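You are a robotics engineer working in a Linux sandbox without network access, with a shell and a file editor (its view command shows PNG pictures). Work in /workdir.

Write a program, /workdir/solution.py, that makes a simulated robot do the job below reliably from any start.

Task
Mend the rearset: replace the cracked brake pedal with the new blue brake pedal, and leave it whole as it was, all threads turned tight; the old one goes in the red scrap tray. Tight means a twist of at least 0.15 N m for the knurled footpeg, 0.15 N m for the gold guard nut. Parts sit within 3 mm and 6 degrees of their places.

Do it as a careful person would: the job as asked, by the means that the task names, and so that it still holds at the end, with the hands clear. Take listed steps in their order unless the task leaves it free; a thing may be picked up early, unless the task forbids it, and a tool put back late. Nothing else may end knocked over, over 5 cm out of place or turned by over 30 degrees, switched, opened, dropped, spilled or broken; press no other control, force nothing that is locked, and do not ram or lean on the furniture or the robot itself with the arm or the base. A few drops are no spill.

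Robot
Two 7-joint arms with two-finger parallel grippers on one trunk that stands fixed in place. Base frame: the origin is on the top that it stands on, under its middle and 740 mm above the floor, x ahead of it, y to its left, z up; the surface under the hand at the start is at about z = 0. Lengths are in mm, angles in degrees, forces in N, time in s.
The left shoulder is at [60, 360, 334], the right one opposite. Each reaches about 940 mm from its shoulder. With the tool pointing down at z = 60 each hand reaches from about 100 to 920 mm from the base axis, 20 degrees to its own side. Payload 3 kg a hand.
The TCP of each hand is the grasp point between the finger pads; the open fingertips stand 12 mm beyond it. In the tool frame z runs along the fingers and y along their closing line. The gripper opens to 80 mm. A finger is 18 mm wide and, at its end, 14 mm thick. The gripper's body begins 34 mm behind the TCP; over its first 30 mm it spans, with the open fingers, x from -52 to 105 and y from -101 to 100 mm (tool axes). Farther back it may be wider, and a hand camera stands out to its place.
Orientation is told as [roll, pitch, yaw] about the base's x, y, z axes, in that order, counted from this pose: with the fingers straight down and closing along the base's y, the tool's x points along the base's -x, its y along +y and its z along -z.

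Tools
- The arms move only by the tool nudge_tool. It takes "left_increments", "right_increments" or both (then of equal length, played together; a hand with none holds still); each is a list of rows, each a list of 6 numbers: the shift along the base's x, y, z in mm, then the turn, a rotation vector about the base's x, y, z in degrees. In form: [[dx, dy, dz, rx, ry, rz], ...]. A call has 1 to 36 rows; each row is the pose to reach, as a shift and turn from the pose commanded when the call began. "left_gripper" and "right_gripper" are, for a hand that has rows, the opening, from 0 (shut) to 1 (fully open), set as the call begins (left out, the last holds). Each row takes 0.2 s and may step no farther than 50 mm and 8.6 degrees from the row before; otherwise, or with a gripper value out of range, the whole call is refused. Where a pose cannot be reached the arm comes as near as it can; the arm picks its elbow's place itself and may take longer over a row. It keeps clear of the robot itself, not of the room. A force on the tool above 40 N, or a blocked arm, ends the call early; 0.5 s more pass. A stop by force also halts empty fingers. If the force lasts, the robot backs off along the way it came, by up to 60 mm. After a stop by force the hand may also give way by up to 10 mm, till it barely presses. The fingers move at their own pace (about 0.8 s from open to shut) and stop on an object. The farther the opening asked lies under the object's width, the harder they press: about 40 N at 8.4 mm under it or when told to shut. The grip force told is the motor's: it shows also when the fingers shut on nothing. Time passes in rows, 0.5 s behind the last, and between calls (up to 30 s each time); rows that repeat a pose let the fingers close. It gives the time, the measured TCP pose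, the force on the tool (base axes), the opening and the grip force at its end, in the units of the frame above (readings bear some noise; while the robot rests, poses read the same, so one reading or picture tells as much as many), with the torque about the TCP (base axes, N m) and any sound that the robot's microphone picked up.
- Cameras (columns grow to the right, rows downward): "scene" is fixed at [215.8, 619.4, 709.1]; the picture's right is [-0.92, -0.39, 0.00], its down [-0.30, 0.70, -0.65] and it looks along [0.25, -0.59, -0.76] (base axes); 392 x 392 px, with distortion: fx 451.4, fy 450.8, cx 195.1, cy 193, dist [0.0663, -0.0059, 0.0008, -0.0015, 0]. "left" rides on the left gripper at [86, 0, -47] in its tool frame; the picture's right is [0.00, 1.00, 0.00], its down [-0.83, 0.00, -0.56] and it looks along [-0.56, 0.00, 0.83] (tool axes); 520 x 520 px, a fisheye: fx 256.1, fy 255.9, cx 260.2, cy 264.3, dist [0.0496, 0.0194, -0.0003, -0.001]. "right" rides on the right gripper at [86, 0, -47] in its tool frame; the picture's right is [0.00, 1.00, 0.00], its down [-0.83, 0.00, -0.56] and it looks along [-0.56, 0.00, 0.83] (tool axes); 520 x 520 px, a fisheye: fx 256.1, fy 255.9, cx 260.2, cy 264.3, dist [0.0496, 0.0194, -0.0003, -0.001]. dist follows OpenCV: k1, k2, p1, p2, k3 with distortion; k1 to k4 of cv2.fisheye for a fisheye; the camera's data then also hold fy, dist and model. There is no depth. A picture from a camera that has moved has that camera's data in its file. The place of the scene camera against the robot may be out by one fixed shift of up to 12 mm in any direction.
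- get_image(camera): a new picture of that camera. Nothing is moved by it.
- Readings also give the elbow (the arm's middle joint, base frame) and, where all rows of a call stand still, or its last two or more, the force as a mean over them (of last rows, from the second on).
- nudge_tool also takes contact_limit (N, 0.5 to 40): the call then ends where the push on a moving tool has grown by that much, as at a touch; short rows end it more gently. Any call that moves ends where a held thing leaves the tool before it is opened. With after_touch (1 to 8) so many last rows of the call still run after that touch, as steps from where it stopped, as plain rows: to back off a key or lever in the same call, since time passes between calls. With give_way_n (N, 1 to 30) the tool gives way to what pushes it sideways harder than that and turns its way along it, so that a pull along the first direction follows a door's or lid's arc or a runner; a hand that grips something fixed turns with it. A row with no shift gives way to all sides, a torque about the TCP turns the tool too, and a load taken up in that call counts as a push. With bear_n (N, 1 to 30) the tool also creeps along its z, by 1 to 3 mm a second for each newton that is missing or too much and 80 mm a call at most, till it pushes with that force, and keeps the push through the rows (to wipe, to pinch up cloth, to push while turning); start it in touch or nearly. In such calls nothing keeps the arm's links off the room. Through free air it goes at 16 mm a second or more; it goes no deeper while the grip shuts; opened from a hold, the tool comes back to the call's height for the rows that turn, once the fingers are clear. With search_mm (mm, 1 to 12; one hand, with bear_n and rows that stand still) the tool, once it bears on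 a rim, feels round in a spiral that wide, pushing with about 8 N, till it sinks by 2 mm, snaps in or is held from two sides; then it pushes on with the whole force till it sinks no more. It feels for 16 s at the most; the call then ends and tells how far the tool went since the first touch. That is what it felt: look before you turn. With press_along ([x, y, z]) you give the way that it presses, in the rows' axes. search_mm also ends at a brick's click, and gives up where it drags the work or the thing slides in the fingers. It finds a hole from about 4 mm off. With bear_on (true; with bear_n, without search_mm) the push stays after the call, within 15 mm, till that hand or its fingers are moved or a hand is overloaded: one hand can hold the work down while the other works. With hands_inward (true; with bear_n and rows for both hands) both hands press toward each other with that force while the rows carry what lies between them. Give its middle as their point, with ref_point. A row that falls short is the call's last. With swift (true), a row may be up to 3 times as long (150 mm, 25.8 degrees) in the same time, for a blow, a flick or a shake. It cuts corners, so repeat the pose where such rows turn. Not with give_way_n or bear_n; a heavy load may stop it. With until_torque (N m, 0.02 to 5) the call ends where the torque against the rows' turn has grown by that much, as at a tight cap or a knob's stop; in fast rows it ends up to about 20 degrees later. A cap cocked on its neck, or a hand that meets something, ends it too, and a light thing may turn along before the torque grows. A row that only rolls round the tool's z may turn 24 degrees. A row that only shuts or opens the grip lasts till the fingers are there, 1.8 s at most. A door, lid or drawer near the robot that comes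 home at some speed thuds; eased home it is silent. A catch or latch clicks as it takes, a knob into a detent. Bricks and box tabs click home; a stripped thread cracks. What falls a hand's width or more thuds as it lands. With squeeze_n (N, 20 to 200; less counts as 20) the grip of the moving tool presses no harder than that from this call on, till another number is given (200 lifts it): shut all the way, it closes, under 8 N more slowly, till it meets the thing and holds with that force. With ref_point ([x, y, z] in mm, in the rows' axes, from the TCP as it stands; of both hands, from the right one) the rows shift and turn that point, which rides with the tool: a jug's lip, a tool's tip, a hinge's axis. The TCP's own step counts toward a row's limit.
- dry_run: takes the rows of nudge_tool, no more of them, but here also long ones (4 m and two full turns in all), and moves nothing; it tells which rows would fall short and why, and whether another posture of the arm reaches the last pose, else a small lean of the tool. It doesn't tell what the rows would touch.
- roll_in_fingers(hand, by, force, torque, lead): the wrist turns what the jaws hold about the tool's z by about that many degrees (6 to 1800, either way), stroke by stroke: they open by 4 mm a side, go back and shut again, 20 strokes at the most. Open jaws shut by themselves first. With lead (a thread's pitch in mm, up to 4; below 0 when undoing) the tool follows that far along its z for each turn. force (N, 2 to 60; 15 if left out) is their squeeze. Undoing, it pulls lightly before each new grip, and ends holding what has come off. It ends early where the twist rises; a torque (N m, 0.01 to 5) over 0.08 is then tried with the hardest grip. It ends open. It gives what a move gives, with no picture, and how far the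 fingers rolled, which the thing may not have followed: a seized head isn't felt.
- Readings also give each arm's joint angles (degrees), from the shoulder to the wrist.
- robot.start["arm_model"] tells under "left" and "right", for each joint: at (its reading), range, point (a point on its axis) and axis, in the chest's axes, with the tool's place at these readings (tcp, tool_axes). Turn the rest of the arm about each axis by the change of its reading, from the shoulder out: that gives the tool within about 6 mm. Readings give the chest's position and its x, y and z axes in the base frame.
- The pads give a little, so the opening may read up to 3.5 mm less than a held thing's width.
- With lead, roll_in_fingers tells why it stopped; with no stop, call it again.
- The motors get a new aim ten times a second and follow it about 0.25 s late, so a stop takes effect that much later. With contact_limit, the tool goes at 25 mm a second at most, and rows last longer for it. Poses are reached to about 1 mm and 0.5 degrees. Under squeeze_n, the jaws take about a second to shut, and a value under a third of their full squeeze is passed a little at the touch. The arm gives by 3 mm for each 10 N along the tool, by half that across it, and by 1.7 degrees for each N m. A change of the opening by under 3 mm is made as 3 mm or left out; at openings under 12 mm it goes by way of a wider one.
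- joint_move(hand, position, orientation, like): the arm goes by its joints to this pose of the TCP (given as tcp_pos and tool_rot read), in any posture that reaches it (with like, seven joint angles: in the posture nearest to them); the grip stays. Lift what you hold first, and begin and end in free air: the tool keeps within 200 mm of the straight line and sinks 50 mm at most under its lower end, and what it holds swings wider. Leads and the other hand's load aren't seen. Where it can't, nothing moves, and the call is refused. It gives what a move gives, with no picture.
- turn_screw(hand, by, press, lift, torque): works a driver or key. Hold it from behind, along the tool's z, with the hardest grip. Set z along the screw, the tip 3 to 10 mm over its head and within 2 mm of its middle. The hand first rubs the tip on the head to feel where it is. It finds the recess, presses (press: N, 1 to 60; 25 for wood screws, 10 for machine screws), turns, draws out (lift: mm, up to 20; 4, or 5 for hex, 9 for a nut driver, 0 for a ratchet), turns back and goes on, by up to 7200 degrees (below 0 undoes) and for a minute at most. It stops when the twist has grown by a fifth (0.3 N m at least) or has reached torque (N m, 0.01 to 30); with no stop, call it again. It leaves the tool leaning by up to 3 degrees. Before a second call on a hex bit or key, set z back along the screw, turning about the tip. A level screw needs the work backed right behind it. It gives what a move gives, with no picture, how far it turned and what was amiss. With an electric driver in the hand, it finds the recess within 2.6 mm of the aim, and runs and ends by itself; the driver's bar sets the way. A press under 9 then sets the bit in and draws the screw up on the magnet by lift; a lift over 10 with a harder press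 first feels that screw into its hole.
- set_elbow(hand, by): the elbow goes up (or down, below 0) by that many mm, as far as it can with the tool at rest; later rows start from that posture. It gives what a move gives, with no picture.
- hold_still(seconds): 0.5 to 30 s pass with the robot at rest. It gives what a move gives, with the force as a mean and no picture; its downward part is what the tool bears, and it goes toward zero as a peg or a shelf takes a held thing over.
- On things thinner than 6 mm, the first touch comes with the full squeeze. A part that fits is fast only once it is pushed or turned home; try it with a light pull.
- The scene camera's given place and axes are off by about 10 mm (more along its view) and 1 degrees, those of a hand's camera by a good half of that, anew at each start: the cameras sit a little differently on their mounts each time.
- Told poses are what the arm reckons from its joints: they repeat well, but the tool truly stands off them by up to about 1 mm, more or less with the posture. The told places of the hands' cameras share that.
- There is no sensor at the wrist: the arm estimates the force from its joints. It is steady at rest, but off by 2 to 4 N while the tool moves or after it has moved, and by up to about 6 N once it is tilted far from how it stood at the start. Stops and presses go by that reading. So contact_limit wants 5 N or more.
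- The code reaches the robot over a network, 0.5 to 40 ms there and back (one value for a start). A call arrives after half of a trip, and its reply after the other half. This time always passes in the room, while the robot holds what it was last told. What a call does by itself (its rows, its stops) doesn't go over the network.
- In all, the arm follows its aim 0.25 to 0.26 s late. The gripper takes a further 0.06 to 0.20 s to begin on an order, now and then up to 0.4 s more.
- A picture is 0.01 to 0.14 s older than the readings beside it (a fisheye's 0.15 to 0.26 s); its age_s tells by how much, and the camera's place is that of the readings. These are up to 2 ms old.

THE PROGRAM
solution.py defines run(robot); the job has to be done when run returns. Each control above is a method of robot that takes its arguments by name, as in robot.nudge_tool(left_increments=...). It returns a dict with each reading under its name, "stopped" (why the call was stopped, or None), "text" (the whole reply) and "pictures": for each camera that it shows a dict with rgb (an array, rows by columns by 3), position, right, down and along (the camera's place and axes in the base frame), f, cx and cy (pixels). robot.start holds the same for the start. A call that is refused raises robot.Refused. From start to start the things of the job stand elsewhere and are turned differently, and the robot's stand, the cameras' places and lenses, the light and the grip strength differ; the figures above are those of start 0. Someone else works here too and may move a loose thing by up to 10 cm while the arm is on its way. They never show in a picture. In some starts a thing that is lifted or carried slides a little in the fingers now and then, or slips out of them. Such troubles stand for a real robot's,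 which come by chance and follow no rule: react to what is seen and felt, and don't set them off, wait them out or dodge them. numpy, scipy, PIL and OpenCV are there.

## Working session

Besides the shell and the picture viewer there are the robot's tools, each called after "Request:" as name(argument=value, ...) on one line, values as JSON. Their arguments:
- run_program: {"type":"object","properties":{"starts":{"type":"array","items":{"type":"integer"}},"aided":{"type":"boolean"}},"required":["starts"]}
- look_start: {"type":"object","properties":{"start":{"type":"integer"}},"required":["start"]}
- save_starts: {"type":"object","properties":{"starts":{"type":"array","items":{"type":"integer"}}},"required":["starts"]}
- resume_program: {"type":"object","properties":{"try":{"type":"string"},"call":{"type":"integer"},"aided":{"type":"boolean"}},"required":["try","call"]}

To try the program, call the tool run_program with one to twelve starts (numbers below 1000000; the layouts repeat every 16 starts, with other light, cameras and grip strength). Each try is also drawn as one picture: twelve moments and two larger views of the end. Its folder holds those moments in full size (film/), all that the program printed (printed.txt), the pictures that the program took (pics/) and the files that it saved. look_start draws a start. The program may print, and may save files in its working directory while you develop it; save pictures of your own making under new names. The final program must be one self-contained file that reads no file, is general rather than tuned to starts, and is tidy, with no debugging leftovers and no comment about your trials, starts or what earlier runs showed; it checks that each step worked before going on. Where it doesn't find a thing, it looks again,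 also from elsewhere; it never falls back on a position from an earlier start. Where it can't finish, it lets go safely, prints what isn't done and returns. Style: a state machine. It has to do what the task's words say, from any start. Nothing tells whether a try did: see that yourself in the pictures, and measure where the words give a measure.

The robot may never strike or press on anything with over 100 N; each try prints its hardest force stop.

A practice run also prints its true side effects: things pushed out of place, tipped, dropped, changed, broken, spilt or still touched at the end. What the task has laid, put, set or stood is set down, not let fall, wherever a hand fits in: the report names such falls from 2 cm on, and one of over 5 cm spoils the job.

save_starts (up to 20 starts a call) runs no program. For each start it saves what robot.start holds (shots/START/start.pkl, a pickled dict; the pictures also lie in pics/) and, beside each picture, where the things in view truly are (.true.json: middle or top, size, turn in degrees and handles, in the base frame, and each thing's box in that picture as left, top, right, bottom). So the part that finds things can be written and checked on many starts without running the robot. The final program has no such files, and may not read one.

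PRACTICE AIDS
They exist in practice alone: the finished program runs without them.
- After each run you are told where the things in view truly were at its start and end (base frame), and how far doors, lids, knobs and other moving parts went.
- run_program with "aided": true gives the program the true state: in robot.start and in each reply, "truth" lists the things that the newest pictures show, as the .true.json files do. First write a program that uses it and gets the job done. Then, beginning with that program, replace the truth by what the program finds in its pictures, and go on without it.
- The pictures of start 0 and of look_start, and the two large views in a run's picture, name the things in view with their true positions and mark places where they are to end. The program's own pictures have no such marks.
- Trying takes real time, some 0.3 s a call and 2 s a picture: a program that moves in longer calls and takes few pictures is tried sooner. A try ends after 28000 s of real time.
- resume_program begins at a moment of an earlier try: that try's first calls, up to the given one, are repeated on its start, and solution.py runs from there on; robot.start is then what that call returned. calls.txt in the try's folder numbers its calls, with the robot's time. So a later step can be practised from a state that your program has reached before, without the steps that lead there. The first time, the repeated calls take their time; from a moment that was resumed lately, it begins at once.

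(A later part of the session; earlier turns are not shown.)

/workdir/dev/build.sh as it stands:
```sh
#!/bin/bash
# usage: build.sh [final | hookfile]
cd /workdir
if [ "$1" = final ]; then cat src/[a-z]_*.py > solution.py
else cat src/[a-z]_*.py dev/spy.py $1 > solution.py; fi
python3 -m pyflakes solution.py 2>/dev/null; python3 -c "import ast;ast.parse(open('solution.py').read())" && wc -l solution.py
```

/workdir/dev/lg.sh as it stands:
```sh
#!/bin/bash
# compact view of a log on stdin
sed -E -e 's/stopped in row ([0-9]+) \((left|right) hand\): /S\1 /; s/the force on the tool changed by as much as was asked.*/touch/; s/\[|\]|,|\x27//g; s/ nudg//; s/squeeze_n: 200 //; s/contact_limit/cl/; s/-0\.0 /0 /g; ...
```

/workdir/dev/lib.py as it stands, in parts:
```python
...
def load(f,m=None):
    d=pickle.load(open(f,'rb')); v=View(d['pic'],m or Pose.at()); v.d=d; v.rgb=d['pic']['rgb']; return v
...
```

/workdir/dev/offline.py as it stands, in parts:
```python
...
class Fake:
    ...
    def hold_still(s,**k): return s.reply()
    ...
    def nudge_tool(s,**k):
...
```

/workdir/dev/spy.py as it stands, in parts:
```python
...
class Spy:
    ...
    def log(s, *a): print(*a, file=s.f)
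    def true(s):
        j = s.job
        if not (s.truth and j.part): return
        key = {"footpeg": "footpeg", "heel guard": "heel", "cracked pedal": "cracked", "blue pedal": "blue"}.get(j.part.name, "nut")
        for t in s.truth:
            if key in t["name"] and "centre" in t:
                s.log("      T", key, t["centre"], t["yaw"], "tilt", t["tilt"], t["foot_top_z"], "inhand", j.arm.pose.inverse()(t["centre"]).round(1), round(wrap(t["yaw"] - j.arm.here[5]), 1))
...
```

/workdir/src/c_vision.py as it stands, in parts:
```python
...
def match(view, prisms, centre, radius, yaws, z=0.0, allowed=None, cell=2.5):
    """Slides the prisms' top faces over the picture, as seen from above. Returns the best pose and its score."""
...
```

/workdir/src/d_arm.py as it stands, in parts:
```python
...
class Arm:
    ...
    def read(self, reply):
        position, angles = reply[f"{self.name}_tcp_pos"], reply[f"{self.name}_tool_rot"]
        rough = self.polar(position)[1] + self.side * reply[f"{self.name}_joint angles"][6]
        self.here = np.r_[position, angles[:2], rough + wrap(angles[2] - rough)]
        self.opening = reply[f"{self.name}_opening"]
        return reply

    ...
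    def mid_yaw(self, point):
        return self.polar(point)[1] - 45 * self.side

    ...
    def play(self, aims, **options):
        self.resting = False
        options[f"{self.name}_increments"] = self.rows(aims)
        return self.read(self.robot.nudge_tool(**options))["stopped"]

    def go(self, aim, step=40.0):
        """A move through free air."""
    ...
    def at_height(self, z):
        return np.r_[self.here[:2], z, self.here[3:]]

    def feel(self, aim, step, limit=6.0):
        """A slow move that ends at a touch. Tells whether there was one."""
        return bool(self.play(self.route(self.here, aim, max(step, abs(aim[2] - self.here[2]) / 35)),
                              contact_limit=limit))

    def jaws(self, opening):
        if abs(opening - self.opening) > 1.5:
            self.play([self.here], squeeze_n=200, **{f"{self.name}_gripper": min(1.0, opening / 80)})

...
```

```bash
cd /workdir && grep -n -A14 "^TROUBLE" runs/014_start21/log.txt | head -36 | sh dev/lg.sh 170; echo; tail -8 runs/014_start4/log.txt | sh dev/lg.sh 420; echo;  tail -6 runs/014_start18/log.txt | sh dev/lg.sh 420; echo; tail -12 runs/014_start26/log.txt | sh dev/lg.sh 200; grep -n "RESULT\|TROUBLE" runs/014_start{7,11}/log.txt | cut -c1-110 | tail -32
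```

```text
88:TROUBLE the jaws shut to 14.9 mm on the blue pedal
89- T blue 437 -323 23 154 tilt 0 0 46 inhand -84.4 2.8 -13.6 0.8
90- 88 145 L 1x0 0 0 0 0 0 {gripper: 0.75} -> 362.9 -282.3 36.3 0.3 0.1 153.2 F -1.1 1.3 -2.4 op 59.8 j 38 59 35 84 -39 50 -122 
91- 89 146 L 6x0 0 163.7 0 0 0 -> 362.2 -282.1 200.4 0.3 0.2 153.2 F 0.4 0.4 -2.5 op 59.8 j 33 44 42 85 -32 63 -125 
92-PLAN blue pedal t=146
93- 90 148 L 7x0 0 229.6 0 0 0 -> 362.2 -281.4 429.5 0.3 0.1 153.2 F -0.5 0.3 -0.7 op 59.8 j 38 38 46 59 -26 92 -131 
94- 91 153 L 23x235.4 658.4 0.3 0.1 0.3 161.2 -> 597.3 376.1 430.1 0 -0.1 -45.5 F 0.4 1.3 -1.4 op 59.8 j -13 -5 11 109 1 75 -48 
95- 92 156 L 12x-167.3 243.9 -0.1 0 0.1 80.5 -> 430.6 620.2 429.9 0.1 0.1 35.3 F 0.8 1.5 -0.3 op 59.8 j -36 -19 1 125 0 75 0 
96- = right footpeg jig pose 222.51 22.26 47 0 0 -92.13 grip 0 0 56 0 0 0 goal None None cpu 0
97-GRASP footpeg t=156
98- 93 158 R 1x0 0 0 0 0 0 {gripper: 0.51} -> 429.5 -619.6 429.6 -0.2 0.1 -35 F 0.5 1.2 1.1 op 40.9 j 16 -28 -42 124 -19 78 16 
99- 94 162 R 22x-207.3 642.2 0 0.2 -0.1 57 -> 222.1 22.1 429.9 0 0 21.9 F 1.1 0.5 1 op 40.9 j 58 -26 8 131 3 76 42 
100- 95 165 R 9x0.1 0.5 -286.9 0 0 0.1 -> 221.9 22.7 142.4 0.3 -0.3 22.4 F 0.5 1.5 1.2 op 40.9 j 55 -1 12 154 1 27 44 
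101- 96 167 R 8x0.3 -0.1 -31.4 -0.4 0.2 -0.4 {cl: 9} -> 223.1 22.7 111.4 -0.1 -0.1 21.9 F -0.1 -0.5 1.1 op 40.9 j 54 4 12 153 -3 22 47 
102- 97 168 R 3x-0.9 -0.1 -8.4 0.1 0.1 0.1 {cl: 9} -> 221.9 23.1 102.9 0 0.3 22 F 1.5 0.8 1.1 op 40.9 j 54 6 12 153 -3 21 47 
--
452:TROUBLE the jaws shut to 14.9 mm on the blue pedal

 274 646 L 3x0 0 62.2 0 0 0 -> 160.1 -130.5 91.9 -0.2 -0.1 -3.9 F -0.5 2.3 -0.2 op 20.5 j 120 23 -38 136 30 29 53 
 275 647 L 4x32.9 9.4 0 0 0 -23.8 {gripper: 0.36} -> 193.6 -121.3 92.3 -0.1 -0.1 -27.8 F -0.3 1.9 0.9 op 28.4 j 111 21 -34 136 26 28 29 
 277 653 L 6x0 0 187.7 0 0 0 -> 194 -121.2 280 -0.1 -0.1 -27.6 F -0.4 2.1 1.1 op 28.4 j 121 -7 -46 132 -6 52 52 
 278 654 L 2x-33.9 -9.3 0 0.1 0 0 -> 159.5 -130.9 280.1 0 -0.2 -27.6 F -0.5 2.6 1.1 op 28.4 j 122 -6 -43 132 -5 52 55 
 280 PIC left
RESULT guard nut 1 h 77 (-62 -42 {name: gold guard nut centre: 98 -172 8 size: 22 22 15 yaw: 68 tilt: 180 foot_top_z: 0 15})
 281 656 L 4x0 0 117.9 0 0 0 -> 159.4 -129.9 397.1 -0.1 -0.1 -27.6 F 0 2 0.9 op 28.4 j 122 -14 -40 121 -10 70 59 
 282 660 L 22x-91.4 -41.6 0.9 0.1 -0.2 -153.3 -> 79.6 -168.4 398.4 0 0.4 -162.7 F 0.7 2.1 0.4 op 28.4 j 139 -9 -49 115 -7 71 -69 {left hand out of reach approached as fa: row 19 (row 19: the arm would meet the other arm; short by 2 mm and 4 degrees)}

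LIFT guard nut 2 t=857
 313 858 L 3x0 0 10 0 0 0 {cl: 15} -> 312.7 -23.6 94.6 0.5 -0.7 -11.6 F 0.8 0.6 0.1 op 19.8 j 161 -41 -110 140 -64 44 89 
 T nut 166 -107 8 -52 tilt 0 0 15 inhand -128. -111.9 -84.1 -40.4
 T nut 313 -23 87 -79 tilt 0 80 95 inhand 0.1 0.6 -7.6 -67.4
DROP guard nut 2
 314 862 L 23x94.2 -129 1.6 0.9 0.7 -158.5 -> 379.7 -112 96.6 0.4 -0.4 -122.9 F 0.4 0.5 0.2 op 19.8 j 164 -99 -90 117 -98 94 -23 {left hand out of reach approached as fa: row 16 (row 16: joint 1 2 at its end (1 is at the shoulder); short by 6 mm and 4 degr}

 185 511 R 16x-0.3 -0.3 0 0.3 -0.2 -109.5 -> 283.8 136.4 81.5 -0.5 0.7 20.7 F -1.9 1.3 0.3 op 31.8 j 51 25 14 127 -12 30 53 
 186 521 R roll {by: -1800 lead: -1 force: 35} -> 283.8 138.1 87.1 -0.6 -0.3 -69.3 F -2.8 0.2 0.7 op 19.8 j 6 45 59 123 -56 47 -189 it has come off its thread and is still held {fingers rolled: -270 s
 187 522 R 1x0 0 0 0 0 0 {gripper: 0} -> 283.8 138.1 87 -0.6 -0.3 -69.3 F -2.7 0.3 0.7 op 19.6 j 6 45 59 123 -56 47 -189 
 T nut 284 137 77 -2 tilt 1 70 85 inhand 1. -0.1 -10. 67.3
 T nut 288 87 66 -92 tilt 0 59 74 inhand 49.2 -13.9 -21.4 -22.7
LIFT guard nut 1 t=522
 188 523 R 3x0 0 10 0 0 0 {cl: 15} -> 284 137.7 97.3 -0.6 -0.3 -69.3 F -0.6 1.2 -0.5 op 19.6 j 5 44 60 124 -55 47 -189 
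 T nut 284 137 88 -2 tilt 1 80 95 inhand 0.6 -0.1 -9.3 67.3
 T nut 288 87 66 -92 tilt 0 59 74 inhand 48.7 -13.8 -31.7 -22.7
DROP guard nut 1
 189 528 R 23x82.2 33.6 0 -0.4 -0.4 -164.9 -> 366.5 171.4 97.4 -0.1 -0.2 125.9 F -1.2 0 0.8 op 19.6 j 30 35 31 112 -28 40 -48 
 190 530 R 19x73.5 18.6 -0.1 0 0.3 -135.1 -> 382.1 177.3 97.6 -0.2 -0.4 94.4 F -1.3 2.4 -1.1 op 0 j 35 35 25 110 -22 39 -21 S5 the held thing left the tool; the commanded pose is now the measured one 
runs/014_start7/log.txt:106:RESULT blue pedal h 78 ([4.0, 41.0], {'name': 'blue brake pedal', 'centre': [323.0
runs/014_start7/log.txt:134:RESULT blue pedal h 87 ([8.0, 45.0], {'name': 'blue brake pedal', 'centre': [328.0
runs/014_start7/log.txt:150:TROUBLE the jaws shut to 15.0 mm on the blue pedal
runs/014_start7/log.txt:185:RESULT footpeg h 49 ([-2.0, -1.0], {'name': 'knurled footpeg', 'centre': [417.0, 1
runs/014_start7/log.txt:213:RESULT footpeg h 78 ([0.0, -0.0], {'name': 'knurled footpeg', 'centre': [420.0, 11
runs/014_start7/log.txt:240:RESULT footpeg h 87 ([-9.0, -5.0], {'name': 'knurled footpeg', 'centre': [410.0, 1
runs/014_start7/log.txt:268:RESULT footpeg h 88 ([-8.0, -6.0], {'name': 'knurled footpeg', 'centre': [412.0, 1
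runs/014_start7/log.txt:307:RESULT guard nut 1 h 79 ([-2.0, -1.0], {'name': 'gold guard nut', 'centre': [419.0
runs/014_start7/log.txt:337:RESULT guard nut 1 h 78 ([-8.0, -8.0], {'name': 'gold guard nut', 'centre': [411.0
runs/014_start7/log.txt:368:RESULT guard nut 1 h 78 ([-26.0, -43.0], {'name': 'gold guard nut', 'centre': [395
runs/014_start7/log.txt:411:RESULT guard nut 2 h 78 ([0.0, 1.0], {'name': 'gold guard nut', 'centre': [360.0, 
runs/014_start7/log.txt:445:RESULT guard nut 2 h 78 None
runs/014_start7/log.txt:467:RESULT heel guard h 89 None
runs/014_start7/log.txt:488:RESULT cracked pedal h 87 None
runs/014_start7/log.txt:503:TROUBLE the jaws shut to 14.4 mm on the blue pedal
runs/014_start11/log.txt:79:RESULT blue pedal h 64 ([2.0, -37.0], {'name': 'blue brake pedal', 'centre': [363.
runs/014_start11/log.txt:107:RESULT blue pedal h 78 ([-7.0, -31.0], {'name': 'blue brake pedal', 'centre': [35
runs/014_start11/log.txt:135:RESULT blue pedal h 78 ([-8.0, -32.0], {'name': 'blue brake pedal', 'centre': [35
runs/014_start11/log.txt:163:RESULT blue pedal h 65 ([-5.0, -36.0], {'name': 'blue brake pedal', 'centre': [35
runs/014_start11/log.txt:195:RESULT footpeg h 78 ([-2.0, -2.0], {'name': 'knurled footpeg', 'centre': [378.0, 
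runs/014_start11/log.txt:223:RESULT footpeg h 82 ([6.0, -66.0], {'name': 'knurled footpeg', 'centre': [387.0, 
runs/014_start11/log.txt:268:RESULT guard nut 1 h 78 ([6.0, -12.0], {'name': 'gold guard nut', 'centre': [147.
runs/014_start11/log.txt:312:RESULT guard nut 2 h 52 ([-0.0, 0.0], {'name': 'gold guard nut', 'centre': [439.0
runs/014_start11/log.txt:342:RESULT guard nut 2 h 76 ([-0.0, -1.0], {'name': 'gold guard nut', 'centre': [439.
runs/014_start11/log.txt:372:RESULT guard nut 2 h 78 ([-7.0, 6.0], {'name': 'gold guard nut', 'centre': [432.0
runs/014_start11/log.txt:403:RESULT guard nut 2 h 69 None
runs/014_start11/log.txt:423:RESULT heel guard h 79 None
runs/014_start11/log.txt:444:RESULT cracked pedal h 77 None
runs/014_start11/log.txt:469:RESULT blue pedal h 79 None
runs/014_start11/log.txt:494:RESULT heel guard h 78 None
runs/014_start11/log.txt:530:RESULT guard nut 2 h 78 None
runs/014_start11/log.txt:545:TROUBLE the jaws shut to 14.6 mm on the guard nut 1
```

View /workdir/runs/014_start21/film.png

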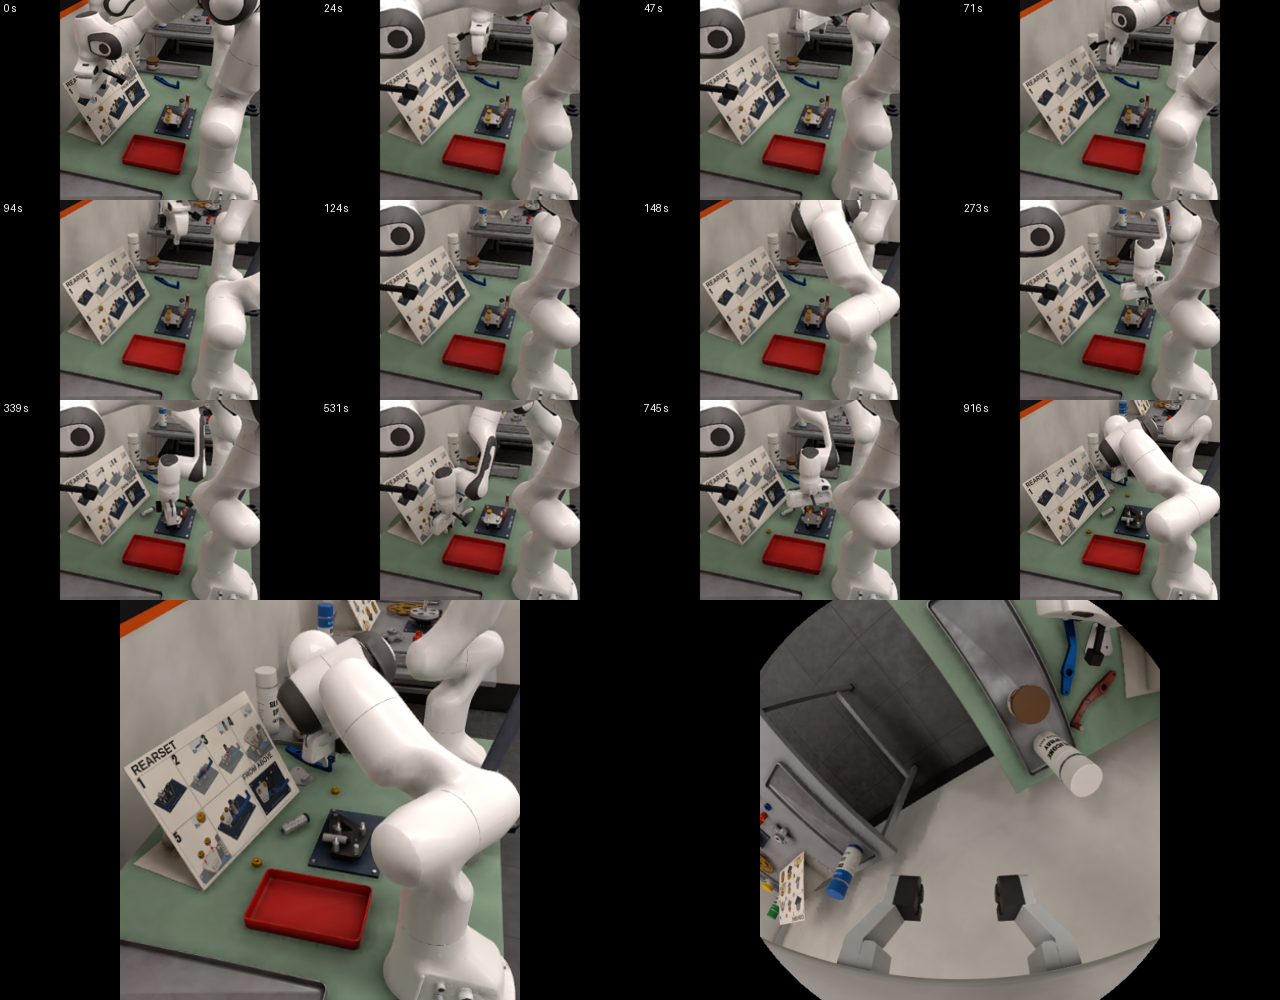

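```bash
cd /workdir && python3 - <<'E'
import glob,re
import numpy as np
for f in sorted(glob.glob('runs/01[34]_*/log.txt')):
    L=open(f).read().split('\n'); out=[]
    for i,l in enumerate(L):
        m=re.match(r'  \d+ \d+ (\w) roll .*?-> \[(.*?)\] .* op (\S+) j \[(.*?)\] (.*)',l)
        if m:
            j=[int(x) for x in m[4].split(',')]
            s='%s%d/%d'%(m[1],j[4],j[6])
            if 'come off' in l:
                for k in L[i+1:i+5]:
                    t=re.match(r' +T (nut|footpeg) .* inhand \[(.*)\]',k)
                    if t:
                        v=np.array(t[2].split(),float)
                        if np.hypot(*v[:2])<5: s+='[%s z%.0f in%.1f op%s]'%(t[1][0],float(m[2].split(',')[2]),v[2],m[3])
            out.append(s)
        if 'left the tool' in l: out.append('LOST')
    print(f.split('/')[1],' '.join(out))
E
grep -A12 "^UNSCREW guard nut 2" runs/014_start18/log.txt | sh dev/lg.sh 200
```

```text
013_start0 L-6/110 L-3/98[f z115 in-16.4 op22.3] L37/118 L35/120 L37/119[n z85 in-7.9 op19.7] L22/120 L21/120 L22/119[n z85 in-8.2 op20.0]
013_start1 L3/39
013_start10 R-51/-200 R-52/-199[f z116 in-17.3 op22.2] R-60/-197 R-57/-188 R-57/-188[n z85 in-6.9 op19.9] R-60/-195 R-60/-195 R-58/-196[n z87 in-9.4 op19.8]
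013_start13 L-6/111 L-7/100[f z115 in-16.1 op22.3] L36/118 L37/119 L36/119[n z84 in-7.2 op20.0] L36/119 L24/119 L21/119[n z84 in-5.9 op20.0] L-62/-192 L-57/-152 L-66/-190 L-60/-152 L-64/-191 L-52/-132
013_start5 L0/96 L2/94[f z114 in-15.3 op22.9] R-60/-195 R-60/-197 R-58/-197[n z86 in-8.0 op19.8] R-61/-193 R-61/-195 R-59/-195[n z86 in-7.4 op19.8]
013_start9 L24/119 L10/119[f z116 in-16.7 op22.4] L24/118 L22/120 L22/119[n z87 in-9.8 op19.7] LOST LOST
014_start11 L-12/94 L-8/101[f z113 in-15.1 op23.0] R-65/-192 R-62/-193 R-60/-194[n z87 in-8.9 op19.7] R32/-198 R32/-198 R31/-197[n z85 in-6.0 op19.9]
014_start15 R-48/-202 R-54/-199[f z113 in-15.8 op22.4] R-64/-193 R-61/-196 R-60/-196[n z86 in-9.1 op19.7] R-63/-192 R-62/-194 R-60/-194[n z86 in-8.1 op20.4]
014_start16 L-14/97 L-8/101[f z115 in-16.9 op23.0] L36/120 L34/120 L35/120[n z84 in-6.4 op20.0] L20/110 L39/118 L32/112[n z84 in-7.3 op20.9]
014_start17 R-46/-203 R-52/-199[f z114 in-16.5 op22.2] R-62/-195 R-60/-196 R-58/-196[n z86 in-7.8 op20.5] R-62/-193 R-61/-194 R-59/-195[n z86 in-7.6 op19.8]
014_start18 L-7/101 L-7/100[f z114 in-15.5 op22.1] L37/119 L37/118 L37/119[n z83 in-5.7 op19.8] L-66/90 L-64/98 L-66/90[n z85 in-7.7 op19.8]
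014_start21 R-46/-204 R-51/-200[f z116 in-16.9 op22.6] R-62/-194 R-60/-194 R-59/-196[n z85 in-8.4 op20.1] R-62/-192 R-61/-194 R-59/-195[n z85 in-7.0 op19.8]
014_start24 L24/119 L22/119[f z114 in-16.2 op23.0] L37/119 L37/119 L36/119[n z84 in-6.4 op19.8] L24/119 L24/119 L22/119[n z85 in-8.2 op19.8]
014_start26 R-51/-200 R-52/-200[f z116 in-18.1 op22.2] R-58/-187 R-57/-189 R-56/-189[n z87 in-10.0 op19.8] LOST
014_start4 L23/119 L21/119[f z114 in-16.4 op22.4] L37/118 L39/118 L31/113[n z86 in-8.8 op20.5]
014_start7 L-6/100 L2/93[f z116 in-16.2 op22.2] R-65/-192 R-63/-192 R-61/-193[n z86 in-8.2 op19.8] R-64/-191 R-64/-191 R-62/-192[n z85 in-6.5 op20.0]
UNSCREW guard nut 2 t=691
 304 692 L 2x0 0 0 0 0 0.3 -> 312.5 -23.4 73.3 0 0 168.4 F -0.7 1.3 1.4 op 20.2 j 161 -48 -112 138 -71 47 -88 
 305 756 L roll {by: -1800 lead: -1 force: 35} -> 312.7 -23.3 75.3 0 -0.5 -11.7 F -0.3 1.2 -0.3 op 32 j 164 -42 -115 139 -66 42 90 {fingers rolled: -900 strokes: 6}
 306 761 L 23x0 0 0 0 0 -164.9 -> 312.7 -23.6 75.1 0 -0.5 -176.7 F -0.7 0.1 0.6 op 32 j 156 -60 -106 138 -78 58 -71 
 307 762 L 3x0 0.3 0.2 0 0 -14.9 -> 312.9 -23.4 75.5 0 -0.5 168.6 F 0.8 1.1 0.1 op 32 j 156 -61 -106 138 -79 59 -86 
 308 827 L roll {by: -1800 lead: -1 force: 35} -> 313.3 -23.4 78.1 -0.4 0.6 -1.3 F 0.6 1.1 0.3 op 32 j 164 -41 -115 139 -64 41 98 {fingers rolled: -910 strokes: 6}
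 309 832 L 23x0 0 0 0 0 -161 -> 313.6 -23.6 77.8 -0.5 0.5 -162.4 F 0.7 1.1 1.4 op 32 j 156 -59 -106 138 -78 58 -56 
 310 834 L 5x-0.3 0.2 0.3 -0.1 -0.1 -29.1 -> 312.6 -23.6 78.8 -0.3 0.7 168.3 F 0.6 0.5 1.4 op 32 j 155 -61 -105 138 -80 60 -85 
 311 856 L roll {by: -1800 lead: -1 force: 35} -> 312.7 -23.9 84.8 0.5 -0.7 -11.6 F -0.4 0.5 0.3 op 19.8 j 162 -42 -112 139 -66 44 90 it has come off its thread and is still held {fingers rolled: -360
 312 857 L 1x0 0 0 0 0 0 {gripper: 0} -> 312.7 -23.9 84.7 0.5 -0.7 -11.6 F -0.4 0.5 0.3 op 19.8 j 162 -42 -112 139 -66 44 90 
 T nut 166 -107 8 -52 tilt 0 0 15 inhand -127.9 -111.6 -74.2 -40.4
 T nut 313 -23 77 -79 tilt 0 70 85 inhand 0. 0.9 -7.7 -67.4
LIFT guard nut 2 t=857
```

```bash
cd /workdir && awk '/^UNSCREW guard nut 1/{p=1} /^UNSCREW guard nut 2/{p=0} p' runs/014_start18/log.txt | grep " j \[" | sed -E 's/^ +([0-9]+) .*-> \[([^]]*)\] \[[^,]*,[^,]*, ([^]]*)\].* j \[([^]]*)\].*/\1 \2 y\3 j \4/; s/,//g; s/\.[0-9]//g' | awk 'NR<14 || NR%5==0' | paste - - ; grep -n "joint angles\|j \[" runs/014_start18/log.txt | head -2 | cut -c1-200; sed -n 1,3p runs/014_start18/calls.txt | cut -c1-200; grep -n "roll_in" runs/014_start18/calls.txt | cut -c1-150; python3 - <<'E'
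import pickle,glob
f=glob.glob('shots/*/start.pkl')[0]; d=pickle.load(open(f,'rb')); 
for s in ('left','right'): print(s,d['arm_model'][s])
E
```

```text
223 302 25 73 y170 j 24 13 26 152 -20 17 -121	224 302 25 75 y91 j 107 17 -46 151 37 22 119
225 302 25 75 y-71 j 76 12 -19 153 10 15 -24	226 302 26 74 y170 j 53 11 1 154 2 15 -137
227 302 26 77 y91 j 108 17 -47 151 37 20 118	228 302 26 77 y-71 j 77 11 -20 153 13 17 -26
229 301 25 77 y170 j 55 10 -1 154 -1 16 -134	230 302 26 82 y91 j 112 17 -51 152 37 22 119
231 302 26 82 y91 j 112 17 -51 152 37 22 119	232 302 26 93 y91 j 120 16 -59 152 37 24 119
233 302 26 98 y91 j 124 17 -63 152 37 25 119	234 160 -109 99 y21 j 127 21 -45 140 32 28 77
235 160 -110 59 y21 j 120 27 -37 138 39 25 72	238 170 -103 280 y-2 j 128 -13 -50 136 -13 53 84
247 159 -109 69 y-4 j 121 25 -38 139 36 26 49	252 160 -109 30 y-4 j 114 30 -30 136 42 22 43
260 206 -111 279 y-4 j 124 -9 -50 133 -8 53 74	267 160 -108 22 y-5 j 112 31 -27 136 43 20 42
272 178 -98 93 y-27 j 116 18 -37 141 25 26 30	282 205 -113 69 y-6 j 110 25 -34 136 32 26 44
287 159 -108 15 y-6 j 108 31 -24 136 42 19 42	293 195 -90 280 y-17 j 121 -14 -46 138 -13 53 66
300 312 -23 114 y168 j 158 -39 -106 141 -59 44 -94	
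2:  1 1 R nudg 3x[-0.0, 0.0, 71.4, 0.0, 0.0, 0.0]  -> [512.3, -351.9, 430.2] [0.0, 0.1, 0.0] F [0.5, -1.4, -0.8] op 80.0 j [1, -20, 0, 125, 0, 75, 1]  
3:  2 2 L nudg 3x[0.0, -0.0, 58.2, 0.0, 0.0, 0.0]  -> [641.2, 198.2, 430.1] [0.0, 0.0, -0.1] F [0.1, 0.6, 0.4] op 80.0 j [12, 7, 4, 95, 0, 78, 16]  
1 1.1 s nudge_tool
2 2.3 s nudge_tool
3 3.2 s nudge_tool
146:146 270.2 s roll_in_fingers
149:149 328.4 s roll_in_fingers
224:224 494.4 s roll_in_fingers
227:227 573.4 s roll_in_fingers
230:230 592.9 s roll_in_fingers
305:305 755.7 s roll_in_fingers
308:308 827.2 s roll_in_fingers
311:311 856.2 s roll_in_fingers
left {'at': [18.19, 10.54, 5.67, 102.29, -1.14, 67.22, 24.2], 'range': [[-164.0, 164.0], [-99.0, 99.0], [-164.0, 164.0], [6.0, 174.0], [-164.0, 164.0], [-33.0, 179.0], [-209.0, 119.0]], 'point': [[60.0, 360.0, 0.0], [60.0, 360.0, 0.0], [114.9, 341.9, 310.7], [189.1, 309.0, 295.7], [541.8, 152.2, 223.0], [541.8, 152.2, 223.0], [622.0, 116.2, 116.0]], 'axis': [[0.0, 0.0, -1.0], [0.3122, 0.95, 0.0], [-0.1738, 0.0571, -0.9831], [0.403, 0.915, -0.0181], [-0.8409, 0.378, 0.3872], [0.4101, 0.912, 0.0002], [-0.0001, -0.0002, 1.0]], 'slides': [False, False, False, False, False, False, False], 'tcp': [622.0, 116.2, 16.0], 'tool_axes': [[-1.0, 0.0002, -0.0001], [0.0002, 1.0, 0.0002], [0.0001, 0.0002, -1.0]]}
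right {'at': [-0.68, -10.42, 4.68, 129.49, 0.94, 60.92, 3.35], 'range': [[-164.0, 164.0], [-99.0, 99.0], [-164.0, 164.0], [6.0, 174.0], [-164.0, 164.0], [-33.0, 179.0], [-209.0, 119.0]], 'point': [[60.0, -360.0, 0.0], [60.0, -360.0, 0.0], [2.9, -359.3, 310.8], [83.8, -353.5, 325.7], [458.7, -329.5, 211.0], [458.7, -329.5, 211.0], [546.5, -324.3, 103.9]], 'axis': [[0.0, 0.0, 1.0], [0.0119, 0.9999, 0.0], [-0.1808, 0.0021, 0.9835], [-0.0684, 0.9976, -0.0148], [0.8721, 0.0526, -0.4864], [-0.0605, 0.9982, -0.0004], [-0.0004, -0.0005, -1.0]], 'slides': [False, False, False, False, False, False, False], 'tcp': [546.5, -324.3, 3.9], 'tool_axes': [[-1.0, -0.0021, 0.0004], [-0.0021, 1.0, -0.0005], [-0.0004, -0.0005, -1.0]]}
```

```bash
cd /workdir && grep "cal left" runs/014_start18/log.txt; cat > /tmp/hook4.py <<'E'
def SETUP(job, spy):
    arm = job.arm = job.arms[1]; part = job.part = job.nuts[0]
    c = arm.here.copy(); c[2] = 72.5; mid = arm.mid_yaw(c)
    def spin(yaw, z=None):
        a = arm.here.copy(); b = np.r_[c[:2], a[2] if z is None else z, 0, 0, yaw]
        arm.play([np.r_[a[:5], y] for y in np.linspace(a[5], yaw, int(abs(yaw - a[5]) / 22) + 2)[1:]] )
        arm.play([b, b])
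    arm.jaws(32); total = 0
    for i in range(14):
        spin(mid - 110, 72.5 + total / 360)
        r = arm.read(spy.roll_in_fingers(hand="left", by=-220, lead=-1, force=35)); total += abs(r["fingers rolled"])
        if r["stopped"]: break
    spy.true(); print("undo", total, r["stopped"])
    arm.feel(arm.at_height(70), 1.2); spy.true(); arm.jaws(32); spin(mid, 65.3 + 13); arm.jaws(0); spy.true()
    arm.feel(arm.at_height(98), 4, 15); spy.true()
    arm.read(spy.set_elbow(hand="left", by=100)); arm.read(spy.set_elbow(hand="left", by=-40)); arm.read(spy.set_elbow(hand="left", by=100))
    for dx, dy in ((2.5, 0), (0, -3.5), (-1.5, 1.5)):
        arm.go(np.r_[c[0] + dx, c[1] + dy, 95, 0, 0, mid])
        arm.feel(arm.at_height(74), 1.0)
        r = arm.read(spy.nudge_tool(left_increments=[[0] * 6] * 5, bear_n=8, search_mm=5)); spy.log(r["text"][:500]); spy.true()
        if dx >= 0: arm.feel(arm.at_height(95), 4, 15)
    total = 0
    for i in range(14):
        if i: spin(mid + 110, 78.3 - total / 360)
        r = arm.read(spy.roll_in_fingers(hand="left", by=220 if i else 110, lead=1, force=15, torque=0.3)); total += abs(r["fingers rolled"])
        if r["stopped"]: break
    spy.true(); print("do", total, r["stopped"])
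    def breakaway():
        spin(mid); arm.jaws(0); t0 = arm.read(spy.hold_still(seconds=1))["left_torque"][2]; ts = []
        for k in range(14):
            r = arm.read(spy.nudge_tool(left_increments=[[0, 0, 0, 0, 0, 0.35]] * 2)); ts.append("%.1f:%.2f" % (arm.here[5] - mid, r["left_torque"][2] - t0))
        print(" ".join(ts)); arm.jaws(32)
    breakaway()
    for tq in (0.5, 0.8, 1.3):
        spin(mid + 110); r = arm.read(spy.roll_in_fingers(hand="left", by=220, lead=1, force=15, torque=tq)); print(tq, r["fingers rolled"], r["stopped"], r.get("sound"))
        breakaway()
    raise StopIteration
E
dev/build.sh /tmp/hook4.py
```

```text
   cal left [-4.28, 0.31, 4.29, 0.22, -0.25, 0.47] [263.65, -51.87, 0.0, 0.0, 0.0, -84.75]
1089 solution.py
```

Request:
resume_program(try="014_start18", call=223, aided=true)

```text
start 18: the program ran to its end; ended at 769 s after 84 calls; force stops 1, the hardest at 40 N; side effects: none; picture: runs/015_start18/film.png
truly, at the start (base frame, mm): blue brake pedal middle [314.0, -302.0, 23.0], turned 114.0 degrees; heel guard middle [286.0, 1.0, 64.0], turned -85.0 degrees; knurled footpeg middle [263.0, -52.0, 87.0], turned -85.0 degrees; gold guard nut middle [302.0, 26.0, 66.0], turned -85.0 degrees; gold guard nut middle [313.0, -23.0, 66.0], turned -85.0 degrees; cracked brake pedal middle [262.0, -91.0, 53.0], turned -85.0 degrees; red scrap tray top [301.0, 193.0, 4.0], turned -85.0 degrees; rearset leaflet middle [606.0, 44.0, 133.0], turned -76.0 degrees; awning silicone spray can middle [700.0, -494.0, 107.0], turned -85.0 degrees; awning copper paste tin middle [581.0, -510.0, 34.0], turned -85.0 degrees; awning degreaser can middle [613.0, 462.0, 107.0], turned -85.0 degrees; steel drip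 pan middle [526.0, -510.0, 10.0], turned -85.0 degrees
truly, at the end (base frame, mm): blue brake pedal middle [320.0, -289.0, 23.0], turned 98.0 degrees; heel guard middle [286.0, 1.0, 64.0], turned -85.0 degrees; knurled footpeg middle [419.0, -11.0, 40.0], turned -27.0 degrees; gold guard nut middle [313.0, -23.0, 66.0], turned -85.0 degrees; cracked brake pedal middle [262.0, -91.0, 53.0], turned -84.0 degrees; red scrap tray middle [301.0, 193.0, 15.0], turned -85.0 degrees; rearset leaflet middle [606.0, 44.0, 133.0], turned -76.0 degrees; awning copper paste tin middle [581.0, -510.0, 34.0], turned -85.0 degrees; awning silicone spray can middle [700.0, -494.0, 107.0], turned -85.0 degrees; steel drip pan middle [439.0, 446.0, 10.0], turned -85.0 degrees
undo 2200.0 it has come off its thread and is still held
, line 1059, in spin
    arm.play([b, b])
    ~~~~~~~~^^^^^^^^
  File "solution.py", line 503, in play
    return self.read(self.robot.nudge_tool(**options))["stopped"]
                     ~~~~~~~~~~~~~~~~~~~~~^^^^^^^^^^^
  File "solution.py", line 1004, in call
    try: r = getattr(s.robot, name)(**kw)
             ~~~~~~~~~~~~~~~~~~~~~~^^^^^^
           ~~~~~~~~~~~~^^
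Refused: row 1 steps farther than a row can; nothing moved

sim 769 real 554 calls 83
```

```bash
cd /workdir && sed -E 's/[0-9]+x\[[^]]*\]//' runs/015_start18/log.txt | sh dev/lg.sh 260 | grep -v "T nut 313" | awk 'NR<9 || /roll/ || NR>28' | head -75
```

```text
 1 427 L {gripper: 0.4} -> 302.3 25.9 73.5 -0.3 -0.2 171 F -0.7 1.1 1.1 op 32.3 j 24 13 26 152 -20 17 -121 
 2 428 L -> 302.5 25.8 73.7 -0.3 -0.1 150.6 F -0.2 0.4 1.2 op 32.3 j 20 13 30 152 -23 18 -138 
 3 429 L -> 302.6 25.8 72.4 0.2 -0.2 150.9 F -1 0.6 0.9 op 32.3 j 19 14 30 152 -23 17 -139 
 4 440 L roll {by: -220 lead: -1 force: 35} -> 302.5 25.6 72.8 -0.2 0 11 F 0 0.6 0.2 op 33 j 61 11 -6 153 4 15 62 {fingers rolled: -220 strokes: 2}
 5 443 L -> 302.9 25.7 72.8 -0.4 0.1 150.9 F -0.9 0.4 0.4 op 33 j 17 14 32 152 -26 18 -136 
 6 444 L -> 301.8 26.2 72.8 0.1 0.1 151 F -0.8 0.7 0.7 op 33 j 17 14 32 152 -25 17 -137 
 7 455 L roll {by: -220 lead: -1 force: 35} -> 303.4 26 73.4 -0.1 0.3 11.2 F 0.2 1 0.4 op 32 j 57 11 -3 153 3 16 63 {fingers rolled: -220 strokes: 2}
 8 458 L -> 303.4 25.6 73.5 -0.3 0.4 150.7 F 0.6 0 0.8 op 32 j 15 14 33 152 -28 18 -135 
 10 470 L roll {by: -220 lead: -1 force: 35} -> 302.7 25.8 73.9 -0.2 0.1 11.3 F 0 0.4 0.2 op 32 j 56 11 -2 153 2 16 64 {fingers rolled: -220 strokes: 2}
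 13 486 L roll {by: -220 lead: -1 force: 35} -> 303 25.7 75 -0.1 -0.1 11.3 F -0.4 -0.2 -0.6 op 32 j 54 11 0 153 0 16 65 {fingers rolled: -220 strokes: 2}
 16 500 L roll {by: -220 lead: -1 force: 35} -> 302.3 25.7 75.4 -0.1 0 11.2 F -1 0.9 0.3 op 32 j 52 11 2 153 -1 16 66 {fingers rolled: -220 strokes: 2}
 19 516 L roll {by: -220 lead: -1 force: 35} -> 303 26 76.9 0 0.1 11.5 F 0.9 0.7 -0.4 op 32 j 50 10 4 153 -2 16 67 {fingers rolled: -220 strokes: 2}
 22 530 L roll {by: -220 lead: -1 force: 35} -> 302.5 25.6 77.1 0 0 11.3 F 0 1.7 0.4 op 32 j 49 10 4 153 -3 16 67 {fingers rolled: -220 strokes: 2}
 25 546 L roll {by: -220 lead: -1 force: 35} -> 303.2 25.9 77.3 0 -0.1 11.3 F -0.3 0.5 0.7 op 32 j 47 10 6 153 -4 16 68 {fingers rolled: -220 strokes: 2}
 28 561 L roll {by: -220 lead: -1 force: 35} -> 302.8 25.9 77.9 0 0 11.1 F 0 1.1 0.4 op 32 j 45 10 8 153 -5 16 69 {fingers rolled: -220 strokes: 2}
 29 564 L -> 303 26 77.7 -0.1 -0.2 150.7 F 0.1 1 0 op 32 j 1 16 46 151 -35 21 -130 
 30 565 L -> 302.9 25.9 77.7 -0.1 0 151 F 0 0.8 0.2 op 32 j 2 16 46 151 -35 21 -130 
 31 574 L roll {by: -220 lead: -1 force: 35} -> 302.9 25.6 83.3 -0.2 -0.2 11.3 F 0 0.1 -0.2 op 19.8 j 44 9 9 154 -5 17 69 it has come off its thread and is still held {fingers rolled: -220 strokes: 2}
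 T nut 302 26 77 -11 tilt 0 70 85 inhand -0.8 0.6 -6.3 -22.3
 32 576 L {cl: 6} -> 303.1 25.5 78.6 -0.2 -0.2 11.3 F -0.3 1 0.4 op 19.8 j 44 10 9 153 -6 16 70 S6 touch
 T nut 302 26 73 -11 tilt 0 65 80 inhand -1. 0.7 -5.6 -22.3
 33 577 L {gripper: 0.4} -> 303.1 25.4 78.6 -0.2 -0.2 11.3 F -0.3 0.8 0.5 op 31.7 j 44 10 9 153 -6 16 70 
 34 579 L -> 302.7 25.6 78.2 0 0 -99.3 F 0.1 0.6 0.3 op 31.7 j 23 12 27 153 -18 18 -32 
 35 580 L -> 302.6 25.6 78.2 0 0 -98.9 F 0.1 0.6 0.3 op 31.7 j 23 12 27 153 -18 17 -32 
 36 581 L {gripper: 0} -> 302.6 25.6 78.2 0 0 -98.9 F 0 0.4 0.3 op 21.1 j 23 12 27 153 -18 17 -32 
 T nut 302 26 72 -11 tilt 0 65 80 inhand -0.3 -0.7 -6.2 87.9
 37 582 L {cl: 15} -> 302.5 25.8 98.4 0 0 -98.9 F 0.1 0.1 -0.2 op 21.1 j 20 8 31 154 -12 20 -37 
 T nut 302 26 93 -11 tilt 0 85 100 inhand -0.1 -0.5 -5.4 87.9
 38 583 L set_ {by: 100} -> 302.5 25.6 98.3 0 0 -98.9 F 0.1 0.1 -0.2 op 21.1 j 20 8 31 154 -12 20 -37 {left hand out of reach approached as fa: row 1}
 39 585 L set_ {by: -40} -> 302.8 25.9 99.1 -0.1 -0.3 -98.9 F -0.6 0.7 0.1 op 21.1 j -26 27 71 150 -53 32 -8 
 40 586 L set_ {by: 100} -> 302.7 26 98.8 -0.1 -0.3 -98.9 F -0.6 0.9 -0.3 op 21.1 j 5 10 45 153 -18 21 -32 {left hand out of reach approached as fa: row 1}
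 41 587 L -> 305 26 94.4 0 0.2 -98.9 F -0.6 1 1 op 21.1 j 6 11 43 153 -21 21 -30 
 42 591 L {cl: 6} -> 304.9 25 83.4 0 0.2 -98.9 F -0.2 0.1 0.5 op 21.1 j 9 13 40 152 -26 20 -26 S15 touch
 43 597 L {bear_n: 8 search_mm: 5} -> 302.7 26.3 78.6 0 0.2 -99.2 F -0.6 0.3 2.1 op 21.1 j 10 14 38 152 -28 19 -25 S5 it sank and bears again or is held from two sides; the commanded pose is now the measured one {the left tool went since the first touch: -2.4 
time_s: 596.9
left_tcp_pos: 302.7 26.3 78.6
left_tool_rot: 0 0.2 -99.2
left_force: -0.6 0.3 2.1
left_mean force: 0.58 0.92 8.45
left_torque: -0.17 -0.09 0.15
left_opening: 21.1
left_gripper_force: 41.3
left_joint angles: 10.1 13.9 38.4 152.1 -27.6 19.1 -25.3
left_elbow: 187 284.9 625.1
right_tcp_pos: 430.4 -619.6 430.3
right_tool_rot: -0.1 0.1 -35
right_force: 0.5 -1.7 -2.1
right_mean force: 0.57 -1.68 -2.06
right_torque: 0.24 -0.23 0.11

 T nut 302 26 72 -12 tilt 0 65 80 inhand 0.4 -0.6 -6.6 87.2
 44 598 L {cl: 15} -> 302.8 26.5 78.7 -0.1 0.2 -99.2 F -0.8 -0.1 0 op 21.1 j 10 14 38 152 -28 19 -25 S3 touch
 45 599 L -> 302.4 22.5 94.6 -0.1 0.2 -99.3 F 0.3 -0.9 -0.1 op 21.1 j 7 11 43 152 -21 21 -30 
 46 602 L {cl: 6} -> 302.4 21.6 83.3 0 0.2 -99.2 F 0.1 0.7 0.5 op 21.1 j 10 13 40 152 -26 20 -26 S14 touch
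 47 610 L {bear_n: 8 search_mm: 5} -> 302.6 26 78.5 0.1 0.2 -98.9 F 0.9 -1.4 0.9 op 21.1 j 10 14 38 152 -28 19 -25 S5 it sank and bears again or is held from two sides; the commanded pose is now the measured one {the left tool went since the first touch: 0.1 4
time_s: 609.6
left_tcp_pos: 302.6 26 78.5
left_tool_rot: 0.1 0.2 -98.9
left_force: 0.9 -1.4 0.9
left_mean force: 0.17 0.92 7.74
left_torque: 0.07 0.01 0.11
left_opening: 21.1
left_gripper_force: 40.9
left_joint angles: 10.4 13.8 38.1 152.2 -27.8 18.9 -24.8
left_elbow: 187.1 285.2 625.1
right_tcp_pos: 430.4 -619.6 430.3
right_tool_rot: -0.1 0.1 -35
right_force: -0.4 -1.8 -1.2
right_mean force: -0.3 -1.81 -1.09
right_torque: 0.29 -0.26 0.11
r
 T nut 302 26 72 -12 tilt 0 65 80 inhand 0.1 -0.6 -6.5 86.9
 48 611 L {cl: 15} -> 302.7 26.2 78.6 0.1 0.2 -98.9 F -0.2 0.5 0 op 21.1 j 10 14 38 152 -28 19 -25 S3 touch
 49 612 L -> 301 26.6 94.6 0.1 0.2 -99 F -0.3 0.5 0.2 op 21.1 j 7 10 43 153 -21 21 -30 
 50 615 L {cl: 6} -> 301.3 26.5 82.7 0.2 0.1 -99 F 1.7 -1.4 2.1 op 21.1 j 10 13 40 153 -26 19 -26 S16 touch
```

```bash
cd /workdir && sed -E 's/[0-9]+x\[[^]]*\]//' runs/015_start18/log.txt | sh dev/lg.sh 330 | grep -v "T nut 313" | grep -v "^left_\|^right_\|^time" | awk '/^ 50 /{p=1} p' | grep -v Trace | cut -c1-300 | head -48
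```

```text
 50 615 L {cl: 6} -> 301.3 26.5 82.7 0.2 0.1 -99 F 1.7 -1.4 2.1 op 21.1 j 10 13 40 153 -26 19 -26 S16 touch
 51 621 L {bear_n: 8 search_mm: 5} -> 302.8 26.2 78.8 0.1 -0.4 -99 F -0.8 -1.2 0.1 op 21.1 j 10 14 38 152 -27 18 -26 S5 it sank and bears again or is held from two sides; the commanded pose is now the measured one {the left tool went since the first touch: 1.3 -0.2 -3.5}
 T nut 302 26 72 -13 tilt 0 65 80 inhand 0.3 -0.8 -6.8 86
 52 628 L roll {by: 110 lead: 1 force: 15 torque: 0.3} -> 303.1 25.7 78.4 0.6 0.3 150.9 F -0.8 1.1 -0.1 op 34.6 j -10 21 55 150 -47 24 -122 {fingers rolled: 110 strokes: 2}
 53 631 L -> 302.7 25.9 78.1 0.4 0.3 11.6 F -0.8 -0.5 1.7 op 34.6 j 34 11 18 153 -11 17 73 
 54 632 L -> 302.7 26 78.1 0 -0.1 10.4 F -0.7 0.2 0.6 op 34.6 j 34 11 17 153 -12 17 73 
 55 641 L roll {by: 220 lead: 1 force: 15 torque: 0.3} -> 302.4 26 77.6 -0.1 0.1 150.5 F -0.3 0.7 0.9 op 34.6 j -6 19 52 151 -43 23 -125 {fingers rolled: 220 strokes: 2}
 56 644 L -> 302.7 25.8 77.7 -0.4 0.2 11.1 F -1 0.8 1 op 34.6 j 38 11 14 153 -8 16 71 
 57 645 L -> 301.9 26.3 77.7 0 -0.1 10.9 F -0.9 0.8 0.3 op 34.6 j 38 11 14 153 -9 16 72 
 58 654 L roll {by: 220 lead: 1 force: 15 torque: 0.3} -> 303 25.9 76.9 -0.4 -0.1 150.8 F -0.3 0.8 0.6 op 34.2 j -4 19 51 150 -42 23 -125 {fingers rolled: 220 strokes: 2}
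 59 657 L -> 302.5 25.4 77.1 -0.3 -0.2 11.1 F 0.7 0.2 1.4 op 34.2 j 40 11 12 153 -8 16 71 
 60 658 L -> 303 25.9 76.7 0 0.2 10.8 F 0.5 0.6 1.8 op 34.2 j 40 11 13 153 -8 16 70 
 61 666 L roll {by: 220 lead: 1 force: 15 torque: 0.3} -> 301.9 26.2 75.8 -0.2 0 150.8 F 0.5 0 0.9 op 33 j -4 19 50 151 -41 22 -126 {fingers rolled: 220 strokes: 2}
 62 669 L -> 302.3 26.3 76 -0.1 0 11.3 F -0.6 0.8 0.4 op 33 j 41 11 12 153 -8 16 71 
 63 670 L -> 301.7 25.5 75.9 -0.1 0 10.8 F -0.2 0.8 0.5 op 33 j 41 11 12 153 -8 16 70 
 64 679 L roll {by: 220 lead: 1 force: 15 torque: 0.3} -> 303.3 25.6 76.2 -0.1 0 150.6 F -1.2 0.5 0.8 op 32 j -3 18 49 151 -40 22 -126 {fingers rolled: 220 strokes: 2}
 65 682 L -> 303.7 25.3 75.9 -0.1 -0.1 11.3 F 0 0.4 0.1 op 32 j 42 11 11 153 -8 16 71 
 66 683 L -> 302.1 25.2 75.8 -0.1 -0.1 10.5 F 0.2 0.5 0.5 op 32 j 42 11 11 153 -8 16 70 
 67 692 L roll {by: 220 lead: 1 force: 15 torque: 0.3} -> 302.6 25.8 75.1 -0.1 0 150.3 F -0.9 0.1 0.9 op 32 j -3 19 49 151 -41 22 -126 {fingers rolled: 220 strokes: 2}
 68 695 L -> 302.8 25.3 75 0.1 0 11.6 F 0.6 0.2 0.6 op 32 j 42 11 10 153 -7 16 71 
 69 696 L -> 301.8 26 74.7 0.1 0 10.5 F -0.5 0.7 1.6 op 32 j 42 11 11 153 -8 16 70 
 70 705 L roll {by: 220 lead: 1 force: 15 torque: 0.3} -> 303.8 26 74.3 -0.2 -0.2 150.3 F 0 -0.4 0.7 op 32 j -3 19 49 150 -41 22 -126 {fingers rolled: 220 strokes: 2}
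 71 708 L -> 304.3 26.3 74.3 0.1 -0.1 11.7 F -0.8 0.8 0.1 op 32 j 42 11 10 153 -8 16 71 
 72 709 L -> 301.9 25.7 74.4 -0.3 0.2 10.6 F -0.7 0.5 1.4 op 32 j 42 11 11 153 -7 16 69 
 73 718 L roll {by: 220 lead: 1 force: 15 torque: 0.3} -> 303 25.7 74.7 0.1 -0.3 150.4 F 0.5 -0.3 0.2 op 32 j -3 19 49 150 -41 22 -126 {fingers rolled: 220 strokes: 2}
 74 721 L -> 303.2 25.7 74.3 0.1 -0.2 11.2 F -0.1 1.8 0.5 op 32 j 42 11 10 153 -8 16 71 
 75 722 L -> 301.7 26.6 74 -0.3 0.1 10.6 F 0.2 0.6 0.1 op 32 j 42 11 11 154 -7 16 70 
 76 731 L roll {by: 220 lead: 1 force: 15 torque: 0.3} -> 303.1 25.7 73.8 0 -0.2 150.7 F -0.2 1.4 1.1 op 32 j -3 19 48 150 -41 22 -126 {fingers rolled: 220 strokes: 2}
 77 734 L -> 303.4 26.2 74 0.1 -0.2 11.4 F 0.2 0.3 0.4 op 32 j 43 11 10 153 -8 16 71 
 78 735 L -> 302 25.9 72.9 0.1 -0.2 10.6 F -0.4 0 0.4 op 32 j 43 12 10 153 -8 16 71 
 79 744 L roll {by: 220 lead: 1 force: 15 torque: 0.3} -> 303 25.9 73.1 0.1 -0.1 150.5 F -0.7 1.4 0.4 op 32 j -3 19 49 150 -42 22 -126 {fingers rolled: 220 strokes: 2}
 80 747 L -> 304 25.9 73.2 0.1 -0.1 11.3 F 0.7 -0.3 0.7 op 32 j 43 12 10 153 -8 16 71 
 81 748 L -> 301.5 26.3 72.2 0.1 -0.1 10.8 F 0.3 -0.6 0.6 op 32 j 43 12 10 153 -8 16 71 
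 82 767 L roll {by: 220 lead: 1 force: 15 torque: 0.3} -> 302.1 26.1 72.6 0.2 -0.2 175.7 F -0.6 0.8 0.7 op 32.3 j 2 18 44 151 -38 20 -103 {fingers rolled: 220 strokes: 3}
 83 769 L -> 301.9 25.9 71.8 0 -0.1 -40.5 F 0 1.8 0.6 op 32.3 j 33 12 18 153 -14 16 24 S8 the force on the tool passed its limit at 40 N (the readings are from after the stop); the commanded pose is now the mea {stops so far: 1 the hardest at 40 N}
REFUSEDe_tool row 1 steps farther than a row can; nothing moved
 File "solution.py" line 1046 in run
 try: SETUP(job spy); job.run()
 ~~~~~^^^^^^^^^^
 File "solution.py" line 1076 in SETUP
 if i: spin(mid + 110 78.3 - total / 360)
 ~~~~^^^^^^^^^^^^^^^^^^^^^^^^^^^^^^^
 File "solution.py" line 1059 in spin
 arm.play(b b)
 ~~~~~~~~^^^^^^^^
 File "solution.py" line 503 in play
 return self.read(self.robot.nudge_tool(**options))"stopped"
 ~~~~~~~~~~~~~~~~~~~~~^^^^^^^^^^^
```

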